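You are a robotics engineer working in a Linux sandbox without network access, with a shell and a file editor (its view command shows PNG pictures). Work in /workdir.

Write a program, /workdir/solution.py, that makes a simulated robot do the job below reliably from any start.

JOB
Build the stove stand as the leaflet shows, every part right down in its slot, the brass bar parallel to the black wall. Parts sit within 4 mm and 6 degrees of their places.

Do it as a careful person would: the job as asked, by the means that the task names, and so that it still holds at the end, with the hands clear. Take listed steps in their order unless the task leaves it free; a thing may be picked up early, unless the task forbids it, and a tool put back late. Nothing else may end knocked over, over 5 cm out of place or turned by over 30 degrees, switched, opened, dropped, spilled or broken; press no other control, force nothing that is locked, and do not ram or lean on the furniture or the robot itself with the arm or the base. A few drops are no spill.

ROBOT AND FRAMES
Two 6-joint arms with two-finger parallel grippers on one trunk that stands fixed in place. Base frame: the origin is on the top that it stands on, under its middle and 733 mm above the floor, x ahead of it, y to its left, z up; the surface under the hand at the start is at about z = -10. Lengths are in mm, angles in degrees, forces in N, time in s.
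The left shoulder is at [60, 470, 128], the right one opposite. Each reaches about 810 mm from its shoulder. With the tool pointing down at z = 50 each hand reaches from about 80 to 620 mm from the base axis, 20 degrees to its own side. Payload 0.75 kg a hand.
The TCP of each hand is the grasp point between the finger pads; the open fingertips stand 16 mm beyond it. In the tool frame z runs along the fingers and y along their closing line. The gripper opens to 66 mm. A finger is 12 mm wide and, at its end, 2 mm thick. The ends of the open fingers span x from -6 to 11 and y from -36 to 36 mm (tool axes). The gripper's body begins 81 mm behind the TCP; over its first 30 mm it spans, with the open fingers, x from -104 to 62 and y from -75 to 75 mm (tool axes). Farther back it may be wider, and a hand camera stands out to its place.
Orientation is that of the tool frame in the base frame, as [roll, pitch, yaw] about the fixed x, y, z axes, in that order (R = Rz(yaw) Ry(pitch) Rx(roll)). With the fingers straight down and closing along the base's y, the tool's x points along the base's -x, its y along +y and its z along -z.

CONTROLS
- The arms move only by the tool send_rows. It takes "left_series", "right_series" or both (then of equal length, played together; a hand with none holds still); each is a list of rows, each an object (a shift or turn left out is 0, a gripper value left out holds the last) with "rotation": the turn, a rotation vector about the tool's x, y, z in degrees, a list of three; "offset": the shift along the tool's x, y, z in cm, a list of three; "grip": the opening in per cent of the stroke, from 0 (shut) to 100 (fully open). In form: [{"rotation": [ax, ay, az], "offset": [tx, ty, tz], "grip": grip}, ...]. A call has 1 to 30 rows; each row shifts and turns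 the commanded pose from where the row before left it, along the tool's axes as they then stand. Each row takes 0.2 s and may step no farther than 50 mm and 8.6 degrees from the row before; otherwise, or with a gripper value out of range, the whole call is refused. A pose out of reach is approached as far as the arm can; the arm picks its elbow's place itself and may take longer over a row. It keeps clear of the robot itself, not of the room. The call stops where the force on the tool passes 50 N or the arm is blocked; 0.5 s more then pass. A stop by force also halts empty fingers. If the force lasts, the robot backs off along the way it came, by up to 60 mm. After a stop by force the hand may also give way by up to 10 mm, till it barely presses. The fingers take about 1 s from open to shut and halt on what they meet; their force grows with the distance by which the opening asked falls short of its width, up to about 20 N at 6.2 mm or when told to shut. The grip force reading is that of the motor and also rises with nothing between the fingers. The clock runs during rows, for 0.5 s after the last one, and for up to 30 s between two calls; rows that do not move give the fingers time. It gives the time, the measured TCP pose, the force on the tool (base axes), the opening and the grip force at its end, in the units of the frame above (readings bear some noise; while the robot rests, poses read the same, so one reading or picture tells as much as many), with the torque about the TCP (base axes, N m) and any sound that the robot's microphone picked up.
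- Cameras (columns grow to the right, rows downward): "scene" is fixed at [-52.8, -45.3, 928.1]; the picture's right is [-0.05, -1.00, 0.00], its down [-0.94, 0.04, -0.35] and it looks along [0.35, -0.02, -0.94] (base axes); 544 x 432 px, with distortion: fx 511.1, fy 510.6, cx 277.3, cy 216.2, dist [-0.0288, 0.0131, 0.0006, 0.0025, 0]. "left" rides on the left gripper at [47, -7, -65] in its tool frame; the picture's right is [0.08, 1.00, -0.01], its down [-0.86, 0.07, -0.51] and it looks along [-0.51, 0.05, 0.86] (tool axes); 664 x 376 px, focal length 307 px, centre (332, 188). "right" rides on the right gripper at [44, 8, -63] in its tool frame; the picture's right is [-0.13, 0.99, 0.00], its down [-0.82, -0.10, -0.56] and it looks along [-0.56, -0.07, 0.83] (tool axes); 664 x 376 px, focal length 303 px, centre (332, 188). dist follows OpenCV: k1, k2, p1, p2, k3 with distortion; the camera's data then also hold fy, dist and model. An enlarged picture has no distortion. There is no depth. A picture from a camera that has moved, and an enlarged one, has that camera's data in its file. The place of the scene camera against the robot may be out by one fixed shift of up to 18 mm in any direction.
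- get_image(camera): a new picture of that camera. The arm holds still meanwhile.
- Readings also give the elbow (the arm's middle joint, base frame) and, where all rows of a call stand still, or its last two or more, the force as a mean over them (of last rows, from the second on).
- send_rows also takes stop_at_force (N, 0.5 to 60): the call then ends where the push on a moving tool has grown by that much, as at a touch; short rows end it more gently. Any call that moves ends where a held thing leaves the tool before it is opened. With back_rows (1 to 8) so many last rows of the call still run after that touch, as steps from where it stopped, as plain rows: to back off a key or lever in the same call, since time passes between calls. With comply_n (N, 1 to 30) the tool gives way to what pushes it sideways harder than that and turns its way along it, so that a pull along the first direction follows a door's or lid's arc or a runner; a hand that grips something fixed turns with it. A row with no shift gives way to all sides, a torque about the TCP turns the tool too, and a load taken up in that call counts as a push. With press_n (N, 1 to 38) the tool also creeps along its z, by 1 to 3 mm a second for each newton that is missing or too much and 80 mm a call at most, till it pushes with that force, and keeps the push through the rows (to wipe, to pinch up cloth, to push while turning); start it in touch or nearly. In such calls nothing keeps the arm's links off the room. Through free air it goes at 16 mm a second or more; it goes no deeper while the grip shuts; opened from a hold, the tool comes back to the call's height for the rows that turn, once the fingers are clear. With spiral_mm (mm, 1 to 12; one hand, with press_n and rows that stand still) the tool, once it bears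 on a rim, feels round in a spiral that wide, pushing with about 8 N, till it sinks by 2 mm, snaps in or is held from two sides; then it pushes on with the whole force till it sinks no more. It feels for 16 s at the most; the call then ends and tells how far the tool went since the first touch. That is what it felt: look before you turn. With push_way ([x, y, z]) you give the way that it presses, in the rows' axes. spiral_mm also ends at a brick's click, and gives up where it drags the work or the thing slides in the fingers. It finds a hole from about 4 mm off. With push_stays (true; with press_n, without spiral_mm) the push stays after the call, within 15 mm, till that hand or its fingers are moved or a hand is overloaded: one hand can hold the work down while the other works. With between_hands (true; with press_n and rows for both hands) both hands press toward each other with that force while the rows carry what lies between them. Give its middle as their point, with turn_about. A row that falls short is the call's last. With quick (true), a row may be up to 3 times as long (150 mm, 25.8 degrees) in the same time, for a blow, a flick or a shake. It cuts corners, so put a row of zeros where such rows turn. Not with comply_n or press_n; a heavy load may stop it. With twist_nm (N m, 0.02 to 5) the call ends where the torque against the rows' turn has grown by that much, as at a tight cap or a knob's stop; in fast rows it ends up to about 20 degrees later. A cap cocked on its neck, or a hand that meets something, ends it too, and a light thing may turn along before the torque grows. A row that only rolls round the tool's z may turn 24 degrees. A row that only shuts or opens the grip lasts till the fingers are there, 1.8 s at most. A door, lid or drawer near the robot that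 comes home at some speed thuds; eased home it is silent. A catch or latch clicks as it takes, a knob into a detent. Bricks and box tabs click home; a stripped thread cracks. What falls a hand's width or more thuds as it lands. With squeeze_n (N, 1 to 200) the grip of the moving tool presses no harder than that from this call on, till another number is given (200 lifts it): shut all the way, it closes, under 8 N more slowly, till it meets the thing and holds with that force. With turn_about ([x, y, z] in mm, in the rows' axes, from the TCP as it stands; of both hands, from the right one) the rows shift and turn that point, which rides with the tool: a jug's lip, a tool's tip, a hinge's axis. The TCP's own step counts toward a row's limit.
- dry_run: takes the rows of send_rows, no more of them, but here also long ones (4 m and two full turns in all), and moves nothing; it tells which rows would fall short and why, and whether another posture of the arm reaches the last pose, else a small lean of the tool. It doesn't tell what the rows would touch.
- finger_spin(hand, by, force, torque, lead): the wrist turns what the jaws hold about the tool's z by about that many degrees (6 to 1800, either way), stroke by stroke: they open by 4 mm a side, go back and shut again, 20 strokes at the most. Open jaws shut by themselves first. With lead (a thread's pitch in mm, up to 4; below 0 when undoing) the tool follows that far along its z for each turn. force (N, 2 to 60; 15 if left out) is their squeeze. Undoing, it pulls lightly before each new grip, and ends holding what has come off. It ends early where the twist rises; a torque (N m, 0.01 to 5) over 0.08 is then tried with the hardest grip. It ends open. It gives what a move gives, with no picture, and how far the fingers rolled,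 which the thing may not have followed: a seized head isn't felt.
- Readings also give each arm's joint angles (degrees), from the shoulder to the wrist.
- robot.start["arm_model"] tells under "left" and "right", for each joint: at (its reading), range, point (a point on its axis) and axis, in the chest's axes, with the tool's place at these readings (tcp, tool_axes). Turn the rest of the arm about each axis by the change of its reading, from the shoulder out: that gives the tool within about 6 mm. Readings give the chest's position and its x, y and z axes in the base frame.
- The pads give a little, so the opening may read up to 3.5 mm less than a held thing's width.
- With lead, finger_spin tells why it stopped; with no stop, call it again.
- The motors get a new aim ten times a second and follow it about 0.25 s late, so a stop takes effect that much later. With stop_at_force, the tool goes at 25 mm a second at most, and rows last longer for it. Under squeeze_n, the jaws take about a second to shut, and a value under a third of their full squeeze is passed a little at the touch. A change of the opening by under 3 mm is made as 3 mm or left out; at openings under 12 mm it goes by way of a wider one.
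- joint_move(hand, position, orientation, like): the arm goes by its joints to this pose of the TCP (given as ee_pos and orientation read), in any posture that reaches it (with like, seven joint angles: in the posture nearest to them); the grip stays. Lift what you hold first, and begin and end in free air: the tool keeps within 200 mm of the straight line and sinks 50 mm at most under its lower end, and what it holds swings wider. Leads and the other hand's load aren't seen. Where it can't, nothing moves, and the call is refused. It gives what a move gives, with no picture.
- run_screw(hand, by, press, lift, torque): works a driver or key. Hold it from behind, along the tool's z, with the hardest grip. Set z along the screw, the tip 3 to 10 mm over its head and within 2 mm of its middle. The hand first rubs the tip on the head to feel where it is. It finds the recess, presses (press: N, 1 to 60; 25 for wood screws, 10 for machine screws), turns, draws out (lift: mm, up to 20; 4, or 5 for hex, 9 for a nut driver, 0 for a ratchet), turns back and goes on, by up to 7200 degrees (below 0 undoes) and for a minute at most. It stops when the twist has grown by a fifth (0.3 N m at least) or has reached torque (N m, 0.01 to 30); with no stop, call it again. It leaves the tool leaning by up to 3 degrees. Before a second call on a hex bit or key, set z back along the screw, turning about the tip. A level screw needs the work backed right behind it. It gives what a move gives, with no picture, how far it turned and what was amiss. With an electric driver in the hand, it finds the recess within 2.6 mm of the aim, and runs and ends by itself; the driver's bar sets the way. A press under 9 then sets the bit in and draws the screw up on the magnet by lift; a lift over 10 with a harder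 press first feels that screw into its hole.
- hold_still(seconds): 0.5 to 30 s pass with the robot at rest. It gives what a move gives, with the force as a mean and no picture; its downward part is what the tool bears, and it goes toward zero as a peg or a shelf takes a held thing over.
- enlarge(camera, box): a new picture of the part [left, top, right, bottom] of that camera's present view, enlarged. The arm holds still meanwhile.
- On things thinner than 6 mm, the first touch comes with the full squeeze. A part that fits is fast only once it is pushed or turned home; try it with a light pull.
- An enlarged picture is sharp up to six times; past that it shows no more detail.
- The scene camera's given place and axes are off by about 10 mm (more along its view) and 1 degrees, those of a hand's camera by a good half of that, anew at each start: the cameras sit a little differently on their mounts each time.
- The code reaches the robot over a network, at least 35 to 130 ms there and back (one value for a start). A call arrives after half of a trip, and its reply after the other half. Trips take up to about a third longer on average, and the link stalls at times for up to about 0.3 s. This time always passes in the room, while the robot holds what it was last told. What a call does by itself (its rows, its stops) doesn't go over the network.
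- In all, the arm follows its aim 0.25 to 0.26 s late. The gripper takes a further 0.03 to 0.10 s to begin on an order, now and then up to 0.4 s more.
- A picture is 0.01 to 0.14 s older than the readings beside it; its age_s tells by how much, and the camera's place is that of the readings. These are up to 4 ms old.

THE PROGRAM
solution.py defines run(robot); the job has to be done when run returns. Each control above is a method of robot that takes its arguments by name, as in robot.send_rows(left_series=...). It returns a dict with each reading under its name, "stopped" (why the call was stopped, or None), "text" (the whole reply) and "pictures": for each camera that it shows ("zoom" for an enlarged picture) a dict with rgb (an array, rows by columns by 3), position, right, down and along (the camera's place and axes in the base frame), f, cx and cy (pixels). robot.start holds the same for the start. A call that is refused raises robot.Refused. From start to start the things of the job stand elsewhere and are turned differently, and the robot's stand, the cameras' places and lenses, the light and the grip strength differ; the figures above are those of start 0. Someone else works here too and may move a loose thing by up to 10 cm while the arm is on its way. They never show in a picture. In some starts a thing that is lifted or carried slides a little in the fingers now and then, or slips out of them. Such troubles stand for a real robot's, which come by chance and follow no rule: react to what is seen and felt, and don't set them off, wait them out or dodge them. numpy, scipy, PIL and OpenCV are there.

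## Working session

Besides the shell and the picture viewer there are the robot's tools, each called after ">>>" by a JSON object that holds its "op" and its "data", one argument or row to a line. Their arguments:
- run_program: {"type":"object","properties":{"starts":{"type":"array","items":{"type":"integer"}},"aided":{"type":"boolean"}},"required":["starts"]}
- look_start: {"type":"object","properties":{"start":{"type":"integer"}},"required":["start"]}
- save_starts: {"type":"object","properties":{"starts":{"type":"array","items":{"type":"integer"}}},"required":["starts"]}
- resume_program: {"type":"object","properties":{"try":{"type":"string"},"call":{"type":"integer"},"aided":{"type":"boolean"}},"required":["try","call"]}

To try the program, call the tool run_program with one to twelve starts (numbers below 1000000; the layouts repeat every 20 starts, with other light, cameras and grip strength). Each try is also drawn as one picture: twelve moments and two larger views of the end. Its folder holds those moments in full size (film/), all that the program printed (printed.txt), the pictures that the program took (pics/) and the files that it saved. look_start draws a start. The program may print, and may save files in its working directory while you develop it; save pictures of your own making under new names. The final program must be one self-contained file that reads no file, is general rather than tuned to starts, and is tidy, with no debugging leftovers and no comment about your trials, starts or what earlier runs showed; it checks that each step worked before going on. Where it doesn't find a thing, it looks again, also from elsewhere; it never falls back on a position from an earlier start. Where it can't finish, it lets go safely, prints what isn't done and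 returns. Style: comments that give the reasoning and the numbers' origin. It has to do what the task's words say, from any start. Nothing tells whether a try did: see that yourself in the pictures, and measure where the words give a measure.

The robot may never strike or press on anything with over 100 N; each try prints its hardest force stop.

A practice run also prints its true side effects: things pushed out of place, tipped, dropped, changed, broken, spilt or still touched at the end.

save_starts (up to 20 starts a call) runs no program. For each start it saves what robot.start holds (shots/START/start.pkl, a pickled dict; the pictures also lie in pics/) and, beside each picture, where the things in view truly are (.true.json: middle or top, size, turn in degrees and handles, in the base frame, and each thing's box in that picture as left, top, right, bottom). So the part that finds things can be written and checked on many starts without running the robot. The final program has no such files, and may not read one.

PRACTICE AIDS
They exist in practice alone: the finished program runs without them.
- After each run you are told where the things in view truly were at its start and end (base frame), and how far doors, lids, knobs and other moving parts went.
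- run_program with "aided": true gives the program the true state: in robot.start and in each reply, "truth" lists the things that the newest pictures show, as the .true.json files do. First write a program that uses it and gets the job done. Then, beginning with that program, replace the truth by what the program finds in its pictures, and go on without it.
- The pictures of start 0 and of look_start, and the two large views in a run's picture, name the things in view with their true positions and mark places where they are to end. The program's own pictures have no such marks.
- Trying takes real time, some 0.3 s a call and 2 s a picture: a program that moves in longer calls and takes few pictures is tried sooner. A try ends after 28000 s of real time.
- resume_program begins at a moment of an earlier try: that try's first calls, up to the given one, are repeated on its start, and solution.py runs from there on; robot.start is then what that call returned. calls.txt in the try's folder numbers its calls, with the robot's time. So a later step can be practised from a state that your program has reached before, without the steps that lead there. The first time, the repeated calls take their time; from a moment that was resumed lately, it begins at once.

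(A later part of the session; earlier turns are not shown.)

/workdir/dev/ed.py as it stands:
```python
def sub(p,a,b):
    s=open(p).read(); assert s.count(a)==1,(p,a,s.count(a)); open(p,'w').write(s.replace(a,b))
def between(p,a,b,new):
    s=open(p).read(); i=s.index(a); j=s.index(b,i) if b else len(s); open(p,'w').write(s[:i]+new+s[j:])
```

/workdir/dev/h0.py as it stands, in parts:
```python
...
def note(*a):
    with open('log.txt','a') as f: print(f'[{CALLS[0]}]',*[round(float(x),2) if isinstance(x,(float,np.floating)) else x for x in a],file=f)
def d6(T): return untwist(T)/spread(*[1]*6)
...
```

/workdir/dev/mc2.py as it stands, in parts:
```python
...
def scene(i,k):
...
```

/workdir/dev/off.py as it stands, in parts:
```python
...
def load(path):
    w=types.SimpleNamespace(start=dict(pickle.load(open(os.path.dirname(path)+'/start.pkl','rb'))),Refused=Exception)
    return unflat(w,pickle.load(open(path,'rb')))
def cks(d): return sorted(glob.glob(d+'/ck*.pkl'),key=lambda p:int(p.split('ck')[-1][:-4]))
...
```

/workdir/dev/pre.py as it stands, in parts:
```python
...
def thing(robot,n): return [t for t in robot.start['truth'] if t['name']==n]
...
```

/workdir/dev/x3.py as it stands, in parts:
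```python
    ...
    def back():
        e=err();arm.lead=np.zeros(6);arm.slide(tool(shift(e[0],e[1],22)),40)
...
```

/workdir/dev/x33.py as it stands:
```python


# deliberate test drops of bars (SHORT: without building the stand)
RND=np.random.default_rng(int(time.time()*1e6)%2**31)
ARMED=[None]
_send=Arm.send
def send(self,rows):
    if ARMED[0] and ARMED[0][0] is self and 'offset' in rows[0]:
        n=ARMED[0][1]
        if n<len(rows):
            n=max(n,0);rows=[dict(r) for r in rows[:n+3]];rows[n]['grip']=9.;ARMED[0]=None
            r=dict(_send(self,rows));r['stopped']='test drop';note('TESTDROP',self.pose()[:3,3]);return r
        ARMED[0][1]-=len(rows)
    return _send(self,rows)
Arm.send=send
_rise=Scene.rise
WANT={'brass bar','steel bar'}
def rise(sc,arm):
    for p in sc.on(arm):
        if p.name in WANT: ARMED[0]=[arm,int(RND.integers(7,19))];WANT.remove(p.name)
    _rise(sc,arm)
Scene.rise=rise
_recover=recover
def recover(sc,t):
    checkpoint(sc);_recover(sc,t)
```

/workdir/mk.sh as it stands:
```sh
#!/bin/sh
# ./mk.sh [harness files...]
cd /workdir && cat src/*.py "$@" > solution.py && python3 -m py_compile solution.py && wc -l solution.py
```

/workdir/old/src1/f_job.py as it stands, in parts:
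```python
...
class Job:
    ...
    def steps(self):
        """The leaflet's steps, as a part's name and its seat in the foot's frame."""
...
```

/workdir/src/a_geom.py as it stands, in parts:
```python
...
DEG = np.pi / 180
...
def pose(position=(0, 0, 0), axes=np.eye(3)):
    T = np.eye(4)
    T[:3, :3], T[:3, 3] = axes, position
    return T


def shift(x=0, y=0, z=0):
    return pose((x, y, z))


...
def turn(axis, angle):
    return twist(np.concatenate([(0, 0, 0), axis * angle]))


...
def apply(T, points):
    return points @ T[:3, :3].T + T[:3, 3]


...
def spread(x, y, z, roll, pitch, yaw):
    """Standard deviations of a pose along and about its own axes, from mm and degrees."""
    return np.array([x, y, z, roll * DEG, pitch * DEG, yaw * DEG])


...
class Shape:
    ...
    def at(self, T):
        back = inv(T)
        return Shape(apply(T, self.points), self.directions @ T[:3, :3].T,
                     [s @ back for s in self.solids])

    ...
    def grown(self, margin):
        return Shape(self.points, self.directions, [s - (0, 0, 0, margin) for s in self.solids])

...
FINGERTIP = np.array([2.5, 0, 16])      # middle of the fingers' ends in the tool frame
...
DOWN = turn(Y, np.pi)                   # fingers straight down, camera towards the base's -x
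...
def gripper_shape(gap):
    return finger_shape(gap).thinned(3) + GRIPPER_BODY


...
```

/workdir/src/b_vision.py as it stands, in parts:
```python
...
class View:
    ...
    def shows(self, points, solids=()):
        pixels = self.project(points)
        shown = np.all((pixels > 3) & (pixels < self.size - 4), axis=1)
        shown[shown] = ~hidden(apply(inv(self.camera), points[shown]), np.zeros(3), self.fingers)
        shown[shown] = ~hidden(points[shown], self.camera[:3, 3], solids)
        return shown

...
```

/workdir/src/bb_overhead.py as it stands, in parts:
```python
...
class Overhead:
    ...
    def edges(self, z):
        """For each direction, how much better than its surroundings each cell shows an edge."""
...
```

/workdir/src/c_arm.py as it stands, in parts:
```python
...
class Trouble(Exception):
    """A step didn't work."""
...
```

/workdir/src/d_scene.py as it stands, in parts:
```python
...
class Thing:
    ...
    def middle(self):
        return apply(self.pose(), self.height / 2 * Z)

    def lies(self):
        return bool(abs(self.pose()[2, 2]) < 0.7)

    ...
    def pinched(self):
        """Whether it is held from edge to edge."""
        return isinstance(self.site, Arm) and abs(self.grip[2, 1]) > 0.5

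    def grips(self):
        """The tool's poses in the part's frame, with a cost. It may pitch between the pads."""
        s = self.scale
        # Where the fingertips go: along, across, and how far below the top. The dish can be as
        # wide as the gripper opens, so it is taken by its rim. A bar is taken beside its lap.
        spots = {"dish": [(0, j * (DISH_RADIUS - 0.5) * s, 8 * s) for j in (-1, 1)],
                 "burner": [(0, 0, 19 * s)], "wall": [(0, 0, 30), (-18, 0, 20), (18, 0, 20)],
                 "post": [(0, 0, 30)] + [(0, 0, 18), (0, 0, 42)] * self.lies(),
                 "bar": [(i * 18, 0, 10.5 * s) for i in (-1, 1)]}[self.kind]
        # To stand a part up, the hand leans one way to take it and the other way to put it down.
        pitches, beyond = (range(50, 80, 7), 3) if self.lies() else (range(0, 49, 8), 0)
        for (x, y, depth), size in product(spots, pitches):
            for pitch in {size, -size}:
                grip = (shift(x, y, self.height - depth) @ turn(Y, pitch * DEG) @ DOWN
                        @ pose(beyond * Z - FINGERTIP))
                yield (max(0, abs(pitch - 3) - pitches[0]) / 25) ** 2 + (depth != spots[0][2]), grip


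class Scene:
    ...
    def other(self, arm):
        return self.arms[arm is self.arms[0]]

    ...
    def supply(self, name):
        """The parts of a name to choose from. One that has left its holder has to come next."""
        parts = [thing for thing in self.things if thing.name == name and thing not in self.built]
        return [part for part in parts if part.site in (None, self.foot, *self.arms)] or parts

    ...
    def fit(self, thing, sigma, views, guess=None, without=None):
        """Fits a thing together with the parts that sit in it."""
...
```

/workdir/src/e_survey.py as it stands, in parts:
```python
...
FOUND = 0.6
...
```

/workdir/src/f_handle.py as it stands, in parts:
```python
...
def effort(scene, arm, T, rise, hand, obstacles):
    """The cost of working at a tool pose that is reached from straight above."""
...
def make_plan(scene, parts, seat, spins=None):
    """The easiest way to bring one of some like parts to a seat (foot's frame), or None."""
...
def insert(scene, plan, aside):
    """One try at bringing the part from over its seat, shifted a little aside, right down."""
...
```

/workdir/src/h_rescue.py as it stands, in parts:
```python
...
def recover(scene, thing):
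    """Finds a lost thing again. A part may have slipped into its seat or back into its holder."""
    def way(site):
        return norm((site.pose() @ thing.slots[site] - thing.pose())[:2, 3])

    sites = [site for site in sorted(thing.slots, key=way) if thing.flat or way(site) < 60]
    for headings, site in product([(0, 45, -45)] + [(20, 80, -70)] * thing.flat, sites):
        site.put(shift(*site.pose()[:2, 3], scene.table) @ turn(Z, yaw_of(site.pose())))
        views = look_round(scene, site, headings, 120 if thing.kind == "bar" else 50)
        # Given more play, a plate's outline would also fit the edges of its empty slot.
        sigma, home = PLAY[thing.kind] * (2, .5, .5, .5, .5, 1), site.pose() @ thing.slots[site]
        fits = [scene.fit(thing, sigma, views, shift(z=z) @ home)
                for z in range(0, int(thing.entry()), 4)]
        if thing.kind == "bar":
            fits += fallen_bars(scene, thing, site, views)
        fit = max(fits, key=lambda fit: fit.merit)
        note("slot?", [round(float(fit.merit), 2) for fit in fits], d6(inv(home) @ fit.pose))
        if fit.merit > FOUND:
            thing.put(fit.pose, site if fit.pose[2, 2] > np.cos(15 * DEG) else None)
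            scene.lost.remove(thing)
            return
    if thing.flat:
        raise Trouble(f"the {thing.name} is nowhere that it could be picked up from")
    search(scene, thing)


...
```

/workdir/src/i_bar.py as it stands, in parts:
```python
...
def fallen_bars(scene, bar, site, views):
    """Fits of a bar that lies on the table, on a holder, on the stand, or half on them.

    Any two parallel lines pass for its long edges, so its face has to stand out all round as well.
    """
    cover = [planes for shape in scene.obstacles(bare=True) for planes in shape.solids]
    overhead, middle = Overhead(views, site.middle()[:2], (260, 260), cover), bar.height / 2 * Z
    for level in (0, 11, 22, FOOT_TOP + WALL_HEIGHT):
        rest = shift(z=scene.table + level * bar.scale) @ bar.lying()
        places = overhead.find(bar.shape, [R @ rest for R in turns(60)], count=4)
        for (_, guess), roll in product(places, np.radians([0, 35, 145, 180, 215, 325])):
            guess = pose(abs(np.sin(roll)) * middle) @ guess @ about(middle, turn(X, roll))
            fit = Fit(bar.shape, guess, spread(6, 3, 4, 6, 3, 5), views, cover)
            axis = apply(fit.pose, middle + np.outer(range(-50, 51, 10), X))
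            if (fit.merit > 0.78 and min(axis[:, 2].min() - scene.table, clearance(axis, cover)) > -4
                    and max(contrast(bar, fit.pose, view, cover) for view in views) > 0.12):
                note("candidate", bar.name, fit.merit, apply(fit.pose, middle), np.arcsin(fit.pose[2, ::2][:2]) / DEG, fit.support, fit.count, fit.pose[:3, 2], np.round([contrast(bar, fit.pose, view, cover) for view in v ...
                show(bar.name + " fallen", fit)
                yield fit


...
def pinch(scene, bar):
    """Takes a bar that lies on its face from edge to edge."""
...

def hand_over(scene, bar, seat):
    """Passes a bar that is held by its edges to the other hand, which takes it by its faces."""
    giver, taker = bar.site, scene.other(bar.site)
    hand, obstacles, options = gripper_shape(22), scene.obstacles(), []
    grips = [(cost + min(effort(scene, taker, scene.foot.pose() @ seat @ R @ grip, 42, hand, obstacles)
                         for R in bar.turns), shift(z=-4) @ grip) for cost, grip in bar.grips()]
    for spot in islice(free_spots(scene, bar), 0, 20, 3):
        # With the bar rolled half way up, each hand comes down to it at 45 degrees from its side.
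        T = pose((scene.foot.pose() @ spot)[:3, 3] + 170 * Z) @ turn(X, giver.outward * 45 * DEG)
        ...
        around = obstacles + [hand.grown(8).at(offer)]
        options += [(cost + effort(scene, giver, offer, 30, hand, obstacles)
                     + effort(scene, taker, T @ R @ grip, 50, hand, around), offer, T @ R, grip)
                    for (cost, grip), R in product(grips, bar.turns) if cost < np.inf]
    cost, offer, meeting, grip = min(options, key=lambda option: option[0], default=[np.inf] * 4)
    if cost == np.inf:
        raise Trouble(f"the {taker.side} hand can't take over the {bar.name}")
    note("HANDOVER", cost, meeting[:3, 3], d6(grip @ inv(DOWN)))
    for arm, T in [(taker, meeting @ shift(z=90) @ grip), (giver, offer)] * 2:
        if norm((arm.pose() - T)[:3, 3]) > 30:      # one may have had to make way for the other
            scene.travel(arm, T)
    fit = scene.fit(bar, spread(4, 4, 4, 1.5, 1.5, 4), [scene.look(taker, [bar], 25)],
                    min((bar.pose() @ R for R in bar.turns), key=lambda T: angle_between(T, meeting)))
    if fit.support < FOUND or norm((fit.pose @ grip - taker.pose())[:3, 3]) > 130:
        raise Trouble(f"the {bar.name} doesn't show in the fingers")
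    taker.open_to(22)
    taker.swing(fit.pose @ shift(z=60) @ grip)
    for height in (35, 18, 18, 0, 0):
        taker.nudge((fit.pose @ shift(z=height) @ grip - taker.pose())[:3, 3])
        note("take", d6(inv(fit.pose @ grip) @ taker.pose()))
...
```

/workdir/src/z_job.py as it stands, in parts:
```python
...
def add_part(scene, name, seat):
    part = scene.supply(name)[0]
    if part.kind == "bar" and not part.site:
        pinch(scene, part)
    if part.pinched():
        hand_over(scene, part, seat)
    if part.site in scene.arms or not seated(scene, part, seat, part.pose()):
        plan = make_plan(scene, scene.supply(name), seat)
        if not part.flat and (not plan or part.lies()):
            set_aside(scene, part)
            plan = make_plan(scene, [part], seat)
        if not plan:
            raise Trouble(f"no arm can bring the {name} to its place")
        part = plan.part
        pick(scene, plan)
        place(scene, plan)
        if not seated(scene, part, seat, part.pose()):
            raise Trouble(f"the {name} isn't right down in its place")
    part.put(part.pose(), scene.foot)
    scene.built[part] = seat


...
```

View /tmp/m.png

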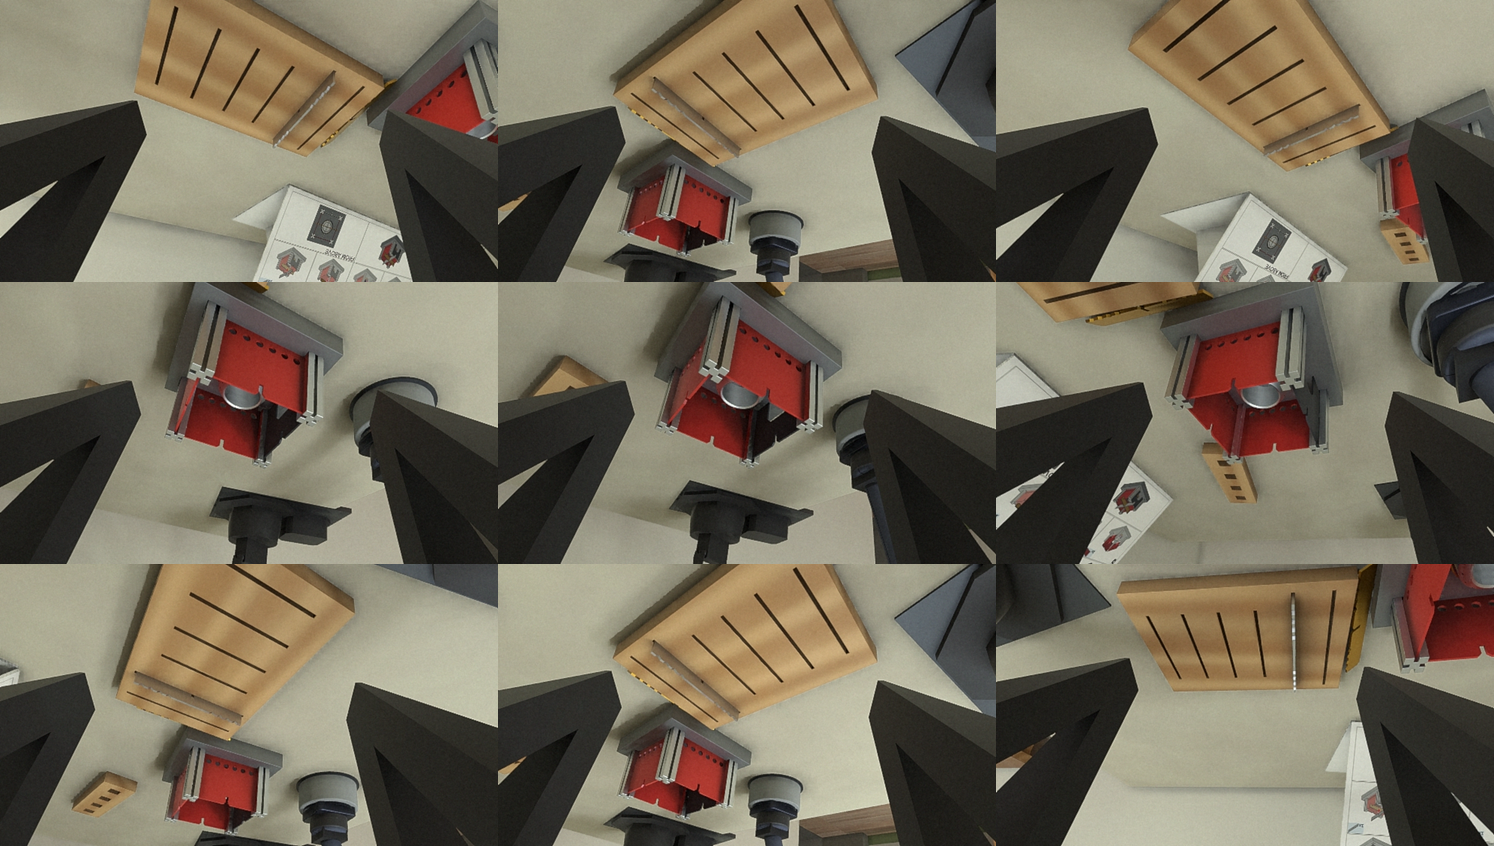

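```bash
cd /workdir && grep -n "BAR_HALF," src/a_geom.py | head -2; python3 - <<'E'
import sys; sys.path.insert(0,'dev')
from ed import *
between('src/i_bar.py','def hand_over(','    for arm, T in [(taker, meeting','''def plan_meeting(scene, bar, seat):
    """The pose of the hand that offers a bar, the bar's pose then, and the other hand's grip."""
    giver, taker = bar.site, scene.other(bar.site)
    hand, obstacles, home = gripper_shape(22), scene.obstacles(), scene.foot.pose() @ seat
    # A hand that doesn't reach the seat well takes the bar by an end, so that it can pass it back.
    grips = [(4, shift(i * 46 * bar.scale, 0, 0.3 * bar.height) @ turn(Y, i * 50 * DEG) @ DOWN
              @ pose(-FINGERTIP)) for i in (-1, 1)]
    for cost, grip in bar.grips():
        grip = shift(z=-3) @ grip       # what it is taken from is less steady than a holder
        grips += [(cost + effort(scene, taker, home @ R @ grip, 42, hand, obstacles), grip)
                  for R in bar.turns]
    # Each hand comes down from its own side: at right angles about the bar if one holds its edges.
    attitude = turn(X, giver.outward * 45 * DEG) if bar.pinched() else turn(Z, 90 * DEG)
    options = []
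    for x, y, yaw in product((200, 280), range(-180, 181, 60), (0, 25, -25)):
        T = shift(x, y, scene.table + 190) @ turn(Z, yaw * DEG) @ attitude
        offer = min((T @ R @ inv(bar.local) for R in bar.turns),
                    key=lambda tool: tool[:3, 2] @ (0, giver.outward, 1))
        base = effort(scene, giver, offer, 30, hand, obstacles)
        around = obstacles + [hand.grown(8).at(offer)]
        options += [(base + cost + effort(scene, taker, T @ R @ grip, 70, hand, around),
                     offer, T @ R, grip)
                    for (cost, grip), R in product(grips, bar.turns) if base + cost < np.inf]
    cost, *meeting = min(options, key=lambda option: option[0], default=[np.inf])
    if cost == np.inf:
        raise Trouble(f"the {taker.side} hand can't take over the {bar.name}")
    note("HANDOVER", taker.side, cost, meeting[1][:3, 3], d6(meeting[2] @ inv(DOWN)))
    return meeting


def hand_over(scene, bar, seat):
    """Passes a bar to the other hand, which takes it by its faces."""
    giver, taker = bar.site, scene.other(bar.site)
    offer, meeting, grip = plan_meeting(scene, bar, seat)
''')
sub('src/i_bar.py','spread(4, 4, 4, 1.5, 1.5, 4)','spread(4, 4, 4, 1.5, 3, 4)')
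sub('src/z_job.py','''    if part.kind == "bar" and not part.site:
        pinch(scene, part)
    if part.pinched():
        hand_over(scene, part, seat)
''','''    if part.kind == "bar":
        right_bar(scene, part, seat)
''')
open('src/i_bar.py','a').write('''

def right_bar(scene, bar, seat):
    """Gets a bar that has fallen into a hand that holds it by its faces and reaches its seat."""
    if not bar.site:
        pinch(scene, bar)
    for _ in range(2):
        if bar.pinched() or bar.site in scene.arms and not make_plan(scene, [bar], seat):
            hand_over(scene, bar, seat)
''')
sub('src/i_bar.py','''            if (fit.merit > 0.78 and min(''','''            # A fit with this much freedom has to do better, the more so the less of it shows.
            fit.merit -= 0.13 + 30 / (1 + fit.count)
            if (fit.merit > FOUND and min(''')
sub('src/h_rescue.py','''    sites = [site''','''    def promise(fit):
        """It is unlikely to be just where and how it has been missed."""
        same = (norm(apply(fit.pose, thing.height / 2 * Z) - thing.middle()) < 12
                and abs(fit.pose[:3, 1] @ thing.pose()[:3, 1]) > 0.8)
        return (fit.merit > FOUND) + fit.merit - 0.25 * same * (thing.kind == "bar")

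    sites = [site''')
sub('src/h_rescue.py','fit = max(fits, key=lambda fit: fit.merit)','fit = max(fits, key=promise)')
E
./mk.sh dev/h0.py dev/x33.py; cat > dev/meet.py <<'E'
from off import *
S.note=lambda *a:print('   ',*[round(float(x),2) if isinstance(x,float) else x for x in a]) if a[0] in('HANDOVER','PLAN') else None
for d in sorted(glob.glob('/workdir/runs/033_start*')+glob.glob('/workdir/runs/030_start*')):
    sc=load(cks(d)[10]);name,seat=sc.steps[len(sc.built)]
    if 'bar' not in name: continue
    t=sc.supply(name)[0];print(d[-8:],name);t0=time.time()
    sq=shift(z=t.height/2)@turn(X,90*DEG);t.grip=sq@shift(15)@DOWN@pose(-FINGERTIP);t.site=sc.arms[1];t.local=inv(t.grip)
    try:
      for _ in range(3):
        if t.pinched() or not make_plan(sc,[t],seat):
            o,m,g=plan_meeting(sc,t,seat);t.site=sc.other(t.site);t.grip=g;t.local=inv(g)
        else: break
    except Trouble as e: print('   ',e)
    print('    ',round(time.time()-t0,1))
E
cd dev && python3 meet.py
```

```text
193:BAR_HALF, BAR_HEIGHT = 64, 22
259:    rest = [(BAR_HALF, 0), (BAR_HALF, h)] + teeth
2288 solution.py
start100 brass bar
    HANDOVER left 4.02 [ 280.   -120.    182.25] [53.94  0.   14.12  0.   50.    0.  ]
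    HANDOVER right 0.19 [200.   180.   182.25] [-26.35   0.    17.29   0.   -50.     0.  ]
    PLAN brass bar right 0.11 -50.0
     0.5
start101 brass bar
    HANDOVER left 4.04 [200.   120.   181.11] [66.22  0.   15.88  0.   50.    0.  ]
    HANDOVER right 0.22 [200.   180.   181.11] [-26.35   0.    20.36   0.   -50.     0.  ]
    PLAN brass bar right 0.14 -50.0
     0.4
start107 brass bar
    HANDOVER left 4.02 [ 280.   -120.    189.36] [63.22  0.   15.45  0.   50.    0.  ]
    HANDOVER right 0.31 [280.     0.   189.36] [29.57  0.   15.78  0.   50.    0.  ]
    PLAN brass bar right 0.08 50.0
     0.4
start108 brass bar
    HANDOVER left 0.09 [280.     0.   190.48] [29.57  0.   13.55  0.   50.    0.  ]
    PLAN brass bar left 0.08 50.0
     0.5
start111 brass bar
    HANDOVER left 4.02 [ 280.   -120.    184.87] [59.61  0.   14.93  0.   50.    0.  ]
    HANDOVER right 0.19 [200.   180.   184.87] [-26.35   0.    18.71   0.   -50.     0.  ]
    PLAN brass bar right 0.11 -50.0
     0.5
start112 brass bar
    HANDOVER left 4.02 [ 280.   -120.    184.17] [56.58  0.   14.5   0.   50.    0.  ]
    HANDOVER right 0.19 [200.   180.   184.17] [-26.35   0.    17.95   0.   -50.     0.  ]
    PLAN brass bar right 0.12 -50.0
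     0.6
start113 brass bar
    HANDOVER left 4.02 [ 280.   -120.    183.76] [56.73  0.   14.52  0.   50.    0.  ]
    HANDOVER right 0.18 [200.   180.   183.76] [-26.35   0.    17.99   0.   -50.     0.  ]
    PLAN brass bar right 0.1 -50.0
     0.5
start114 brass bar
    HANDOVER left 0.05 [280.     0.   187.18] [29.57  0.   14.94  0.   50.    0.  ]
    PLAN brass bar left 0.05 50.0
     0.5
start115 brass bar
    HANDOVER left 1.89 [280.     0.   190.55] [29.57  0.   14.73  0.   50.    0.  ]
    PLAN brass bar left 1.88 50.0
     0.2
start116 brass bar
    HANDOVER left 2.03 [280.     0.   189.43] [29.57  0.   16.32  0.   50.    0.  ]
    PLAN brass bar left 2.02 50.0
     0.4
start117 brass bar
    HANDOVER left 4.02 [ 280.   -120.    187.32] [58.37  0.   14.76  0.   50.    0.  ]
    HANDOVER right 0.17 [200.   180.   187.32] [-26.35   0.    18.4    0.   -50.     0.  ]
    PLAN brass bar right 0.09 -50.0
     0.5
start136 brass bar
    HANDOVER left 4.02 [ 280.   -120.    189.91] [65.32  0.   15.75  0.   50.    0.  ]
    HANDOVER right 0.24 [200.   180.   189.91] [-26.35   0.    20.14   0.   -50.     0.  ]
    PLAN brass bar right 0.15 -50.0
     0.4
_start60 brass bar
    HANDOVER left 4.02 [ 280.   -120.    182.76] [53.89  0.   14.11  0.   50.    0.  ]
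    HANDOVER right 0.19 [200.   180.   182.76] [-26.35   0.    17.28   0.   -50.     0.  ]
    PLAN brass bar right 0.11 -50.0
     0.5
_start62 brass bar
    HANDOVER left 1.03 [280.     0.   186.54] [29.57  0.   15.16  0.   50.    0.  ]
    PLAN brass bar left 1.02 50.0
     0.5
_start63 brass bar
    HANDOVER left 0.18 [280.     0.   189.75] [29.57  0.   15.03  0.   50.    0.  ]
    PLAN brass bar left 0.18 50.0
     0.5
_start64 brass bar
    HANDOVER left 1.49 [280.     0.   183.86] [29.57  0.   14.17  0.   50.    0.  ]
    PLAN brass bar left 1.48 50.0
     0.3
_start65 brass bar
    HANDOVER left 4.02 [ 280.   -120.    187.23] [58.15  0.   14.72  0.   50.    0.  ]
    HANDOVER right 0.18 [200.   180.   187.23] [-26.35   0.    18.34   0.   -50.     0.  ]
    PLAN brass bar right 0.1 -50.0
     0.5
_start66 brass bar
    HANDOVER left 4.02 [ 280.   -120.    183.77] [60.42  0.   15.05  0.   50.    0.  ]
    HANDOVER right 0.2 [200.   180.   183.77] [-26.35   0.    18.91   0.   -50.     0.  ]
    PLAN brass bar right 0.12 -50.0
     0.5
_start70 brass bar
    HANDOVER left 4.02 [ 280.   -120.    186.23] [54.67  0.   14.22  0.   50.    0.  ]
    HANDOVER right 0.19 [200.   180.   186.23] [-26.35   0.    17.47   0.   -50.     0.  ]
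    PLAN brass bar right 0.11 -50.0
     0.6
```

```bash
cd /workdir && python3 - <<'E'
import sys; sys.path.insert(0,'dev')
from ed import *
sub('src/d_scene.py','''        s = self.scale
        # Where the''','''        s, fallen = self.scale, self.lies() and not self.flat
        # Where the''')
sub('src/d_scene.py','(0, 0, 42)] * self.lies()','(0, 0, 42)] * fallen')
sub('src/d_scene.py','3) if self.lies() else','3) if fallen else')
E
./mk.sh dev/h0.py dev/x33.py; cd dev && python3 meet.py | grep -v "^     [0-9]" | tr -s ' ' | awk '/start/{printf "\n"} {printf "%s |",$0}' | cut -c1-250
```

```text
2288 solution.py

start100 brass bar | HANDOVER left 0.76 [280. 60. 182.25] [-17.75 0. 23.21 0. -8. 0. ] | PLAN brass bar left 0.0 -8.0 |
start101 brass bar | HANDOVER left 0.65 [280. 0. 181.11] [-15.5 0. 26.09 0. 0. 0. ] | PLAN brass bar left 0.01 -0.0 |
start107 brass bar | HANDOVER left 0.67 [280. 0. 189.36] [-15.5 0. 25.34 0. 0. 0. ] | PLAN brass bar left 0.01 -0.0 |
start108 brass bar | HANDOVER left 0.58 [280. 0. 190.48] [-15.5 0. 23.11 0. 0. 0. ] | PLAN brass bar left 0.01 -0.0 |
start111 brass bar | HANDOVER left 0.76 [280. 120. 184.87] [-17.75 0. 24.63 0. -8. 0. ] | PLAN brass bar left 0.0 -8.0 |
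start112 brass bar | HANDOVER left 0.57 [280. 0. 184.17] [-15.5 0. 23.68 0. 0. 0. ] | PLAN brass bar left 0.0 -0.0 |
start113 brass bar | HANDOVER left 0.76 [280. 120. 183.76] [-17.75 0. 23.91 0. -8. 0. ] | PLAN brass bar left 0.0 -8.0 |
start114 brass bar | HANDOVER left 0.6 [280. 0. 187.18] [-15.5 0. 24.5 0. 0. 0. ] | PLAN brass bar left 0.03 -0.0 |
start115 brass bar | HANDOVER left 0.57 [280. 0. 190.55] [-15.5 0. 24.29 0. 0. 0. ] | PLAN brass bar left 0.0 -0.0 |
start116 brass bar | HANDOVER left 0.6 [280. 0. 189.43] [-15.5 0. 25.88 0. 0. 0. ] | PLAN brass bar left 0.0 -0.0 |
start117 brass bar | HANDOVER left 0.57 [280. 0. 187.32] [-15.5 0. 24.13 0. 0. 0. ] | PLAN brass bar left 0.0 -0.0 |
start136 brass bar | HANDOVER left 0.57 [280. 0. 189.91] [-15.5 0. 25.86 0. 0. 0. ] | PLAN brass bar left 0.0 -0.0 |
_start60 brass bar | HANDOVER left 0.76 [280. 60. 182.76] [-17.75 0. 23.2 0. -8. 0. ] | PLAN brass bar left 0.0 -8.0 |
_start62 brass bar | HANDOVER left 0.57 [280. 0. 186.54] [-15.5 0. 24.72 0. 0. 0. ] | PLAN brass bar left 0.0 -0.0 |
_start63 brass bar | HANDOVER left 0.58 [280. 0. 189.75] [-15.5 0. 24.58 0. 0. 0. ] | PLAN brass bar left 0.01 -0.0 |
_start64 brass bar | HANDOVER left 0.57 [280. 0. 183.86] [-15.5 0. 23.72 0. 0. 0. ] | PLAN brass bar left 0.0 -0.0 |
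_start65 brass bar | HANDOVER left 0.57 [280. 0. 187.23] [-15.5 0. 24.07 0. 0. 0. ] | PLAN brass bar left 0.0 -0.0 |
_start66 brass bar | HANDOVER left 0.57 [280. 0. 183.77] [-15.5 0. 24.64 0. 0. 0. ] | PLAN brass bar left 0.0 -0.0 |
_start70 brass bar | HANDOVER left 0.64 [280. 0. 186.23] [-15.5 0. 23.2 0. 0. 0. ] | PLAN brass bar left 0.0 -0.0 |
```

```bash
cd /workdir && python3 - <<'E'
import sys; sys.path.insert(0,'dev')
from ed import *
between('src/i_bar.py','    # A hand that doesn\'t reach the seat well','        base = effort','''    grips, options = [], []
    for (cost, grip), R in product(bar.grips(), bar.turns):
        grip = shift(z=-3) @ grip       # deeper, as a hand is less steady than the holder
        grips.append((cost + effort(scene, taker, home @ R @ grip, 42, hand, obstacles), grip))
    for x, y, yaw in product((200, 280), (-60, 0, 60), np.radians([0, 25, -25])):
        # With the bar rolled half way up, each hand comes down to it at 45 degrees from its side.
        T = shift(x, y, scene.table + 190) @ turn(Z, yaw) @ turn(X, giver.outward * 45 * DEG)
        offer = min((T @ R @ inv(bar.local) for R in bar.turns), key=lambda tool: tool[2, 2])
''')
between('src/i_bar.py','\n\ndef right_bar',None,'')
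sub('src/i_bar.py','spread(4, 4, 4, 1.5, 3, 4)','spread(4, 4, 4, 1.5, 1.5, 4)')
sub('src/z_job.py','''    if part.kind == "bar":
        right_bar(scene, part, seat)
''','''    if part.kind == "bar" and not part.site:
        pinch(scene, part)
    if part.pinched():
        hand_over(scene, part, seat)
''')
E
./mk.sh dev/h0.py dev/x33.py; cd dev && python3 meet.py | grep -v "^     [0-9]" | tr -s ' ' | awk '/start/{printf "\n"} {printf "%s |",$0}' | cut -c1-250 | head -5
```

```text
2275 solution.py

start100 brass bar | HANDOVER left 0.76 [280. 60. 182.25] [-17.75 0. 23.21 0. -8. 0. ] | PLAN brass bar left 0.0 -8.0 |
start101 brass bar | HANDOVER left 0.65 [280. 0. 181.11] [-15.5 0. 26.09 0. 0. 0. ] | PLAN brass bar left 0.01 -0.0 |
start107 brass bar | HANDOVER left 0.67 [280. 0. 189.36] [-15.5 0. 25.34 0. 0. 0. ] | PLAN brass bar left 0.01 -0.0 |
start108 brass bar | HANDOVER left 0.58 [280. 0. 190.48] [-15.5 0. 23.11 0. 0. 0. ] | PLAN brass bar left 0.01 -0.0 |
```

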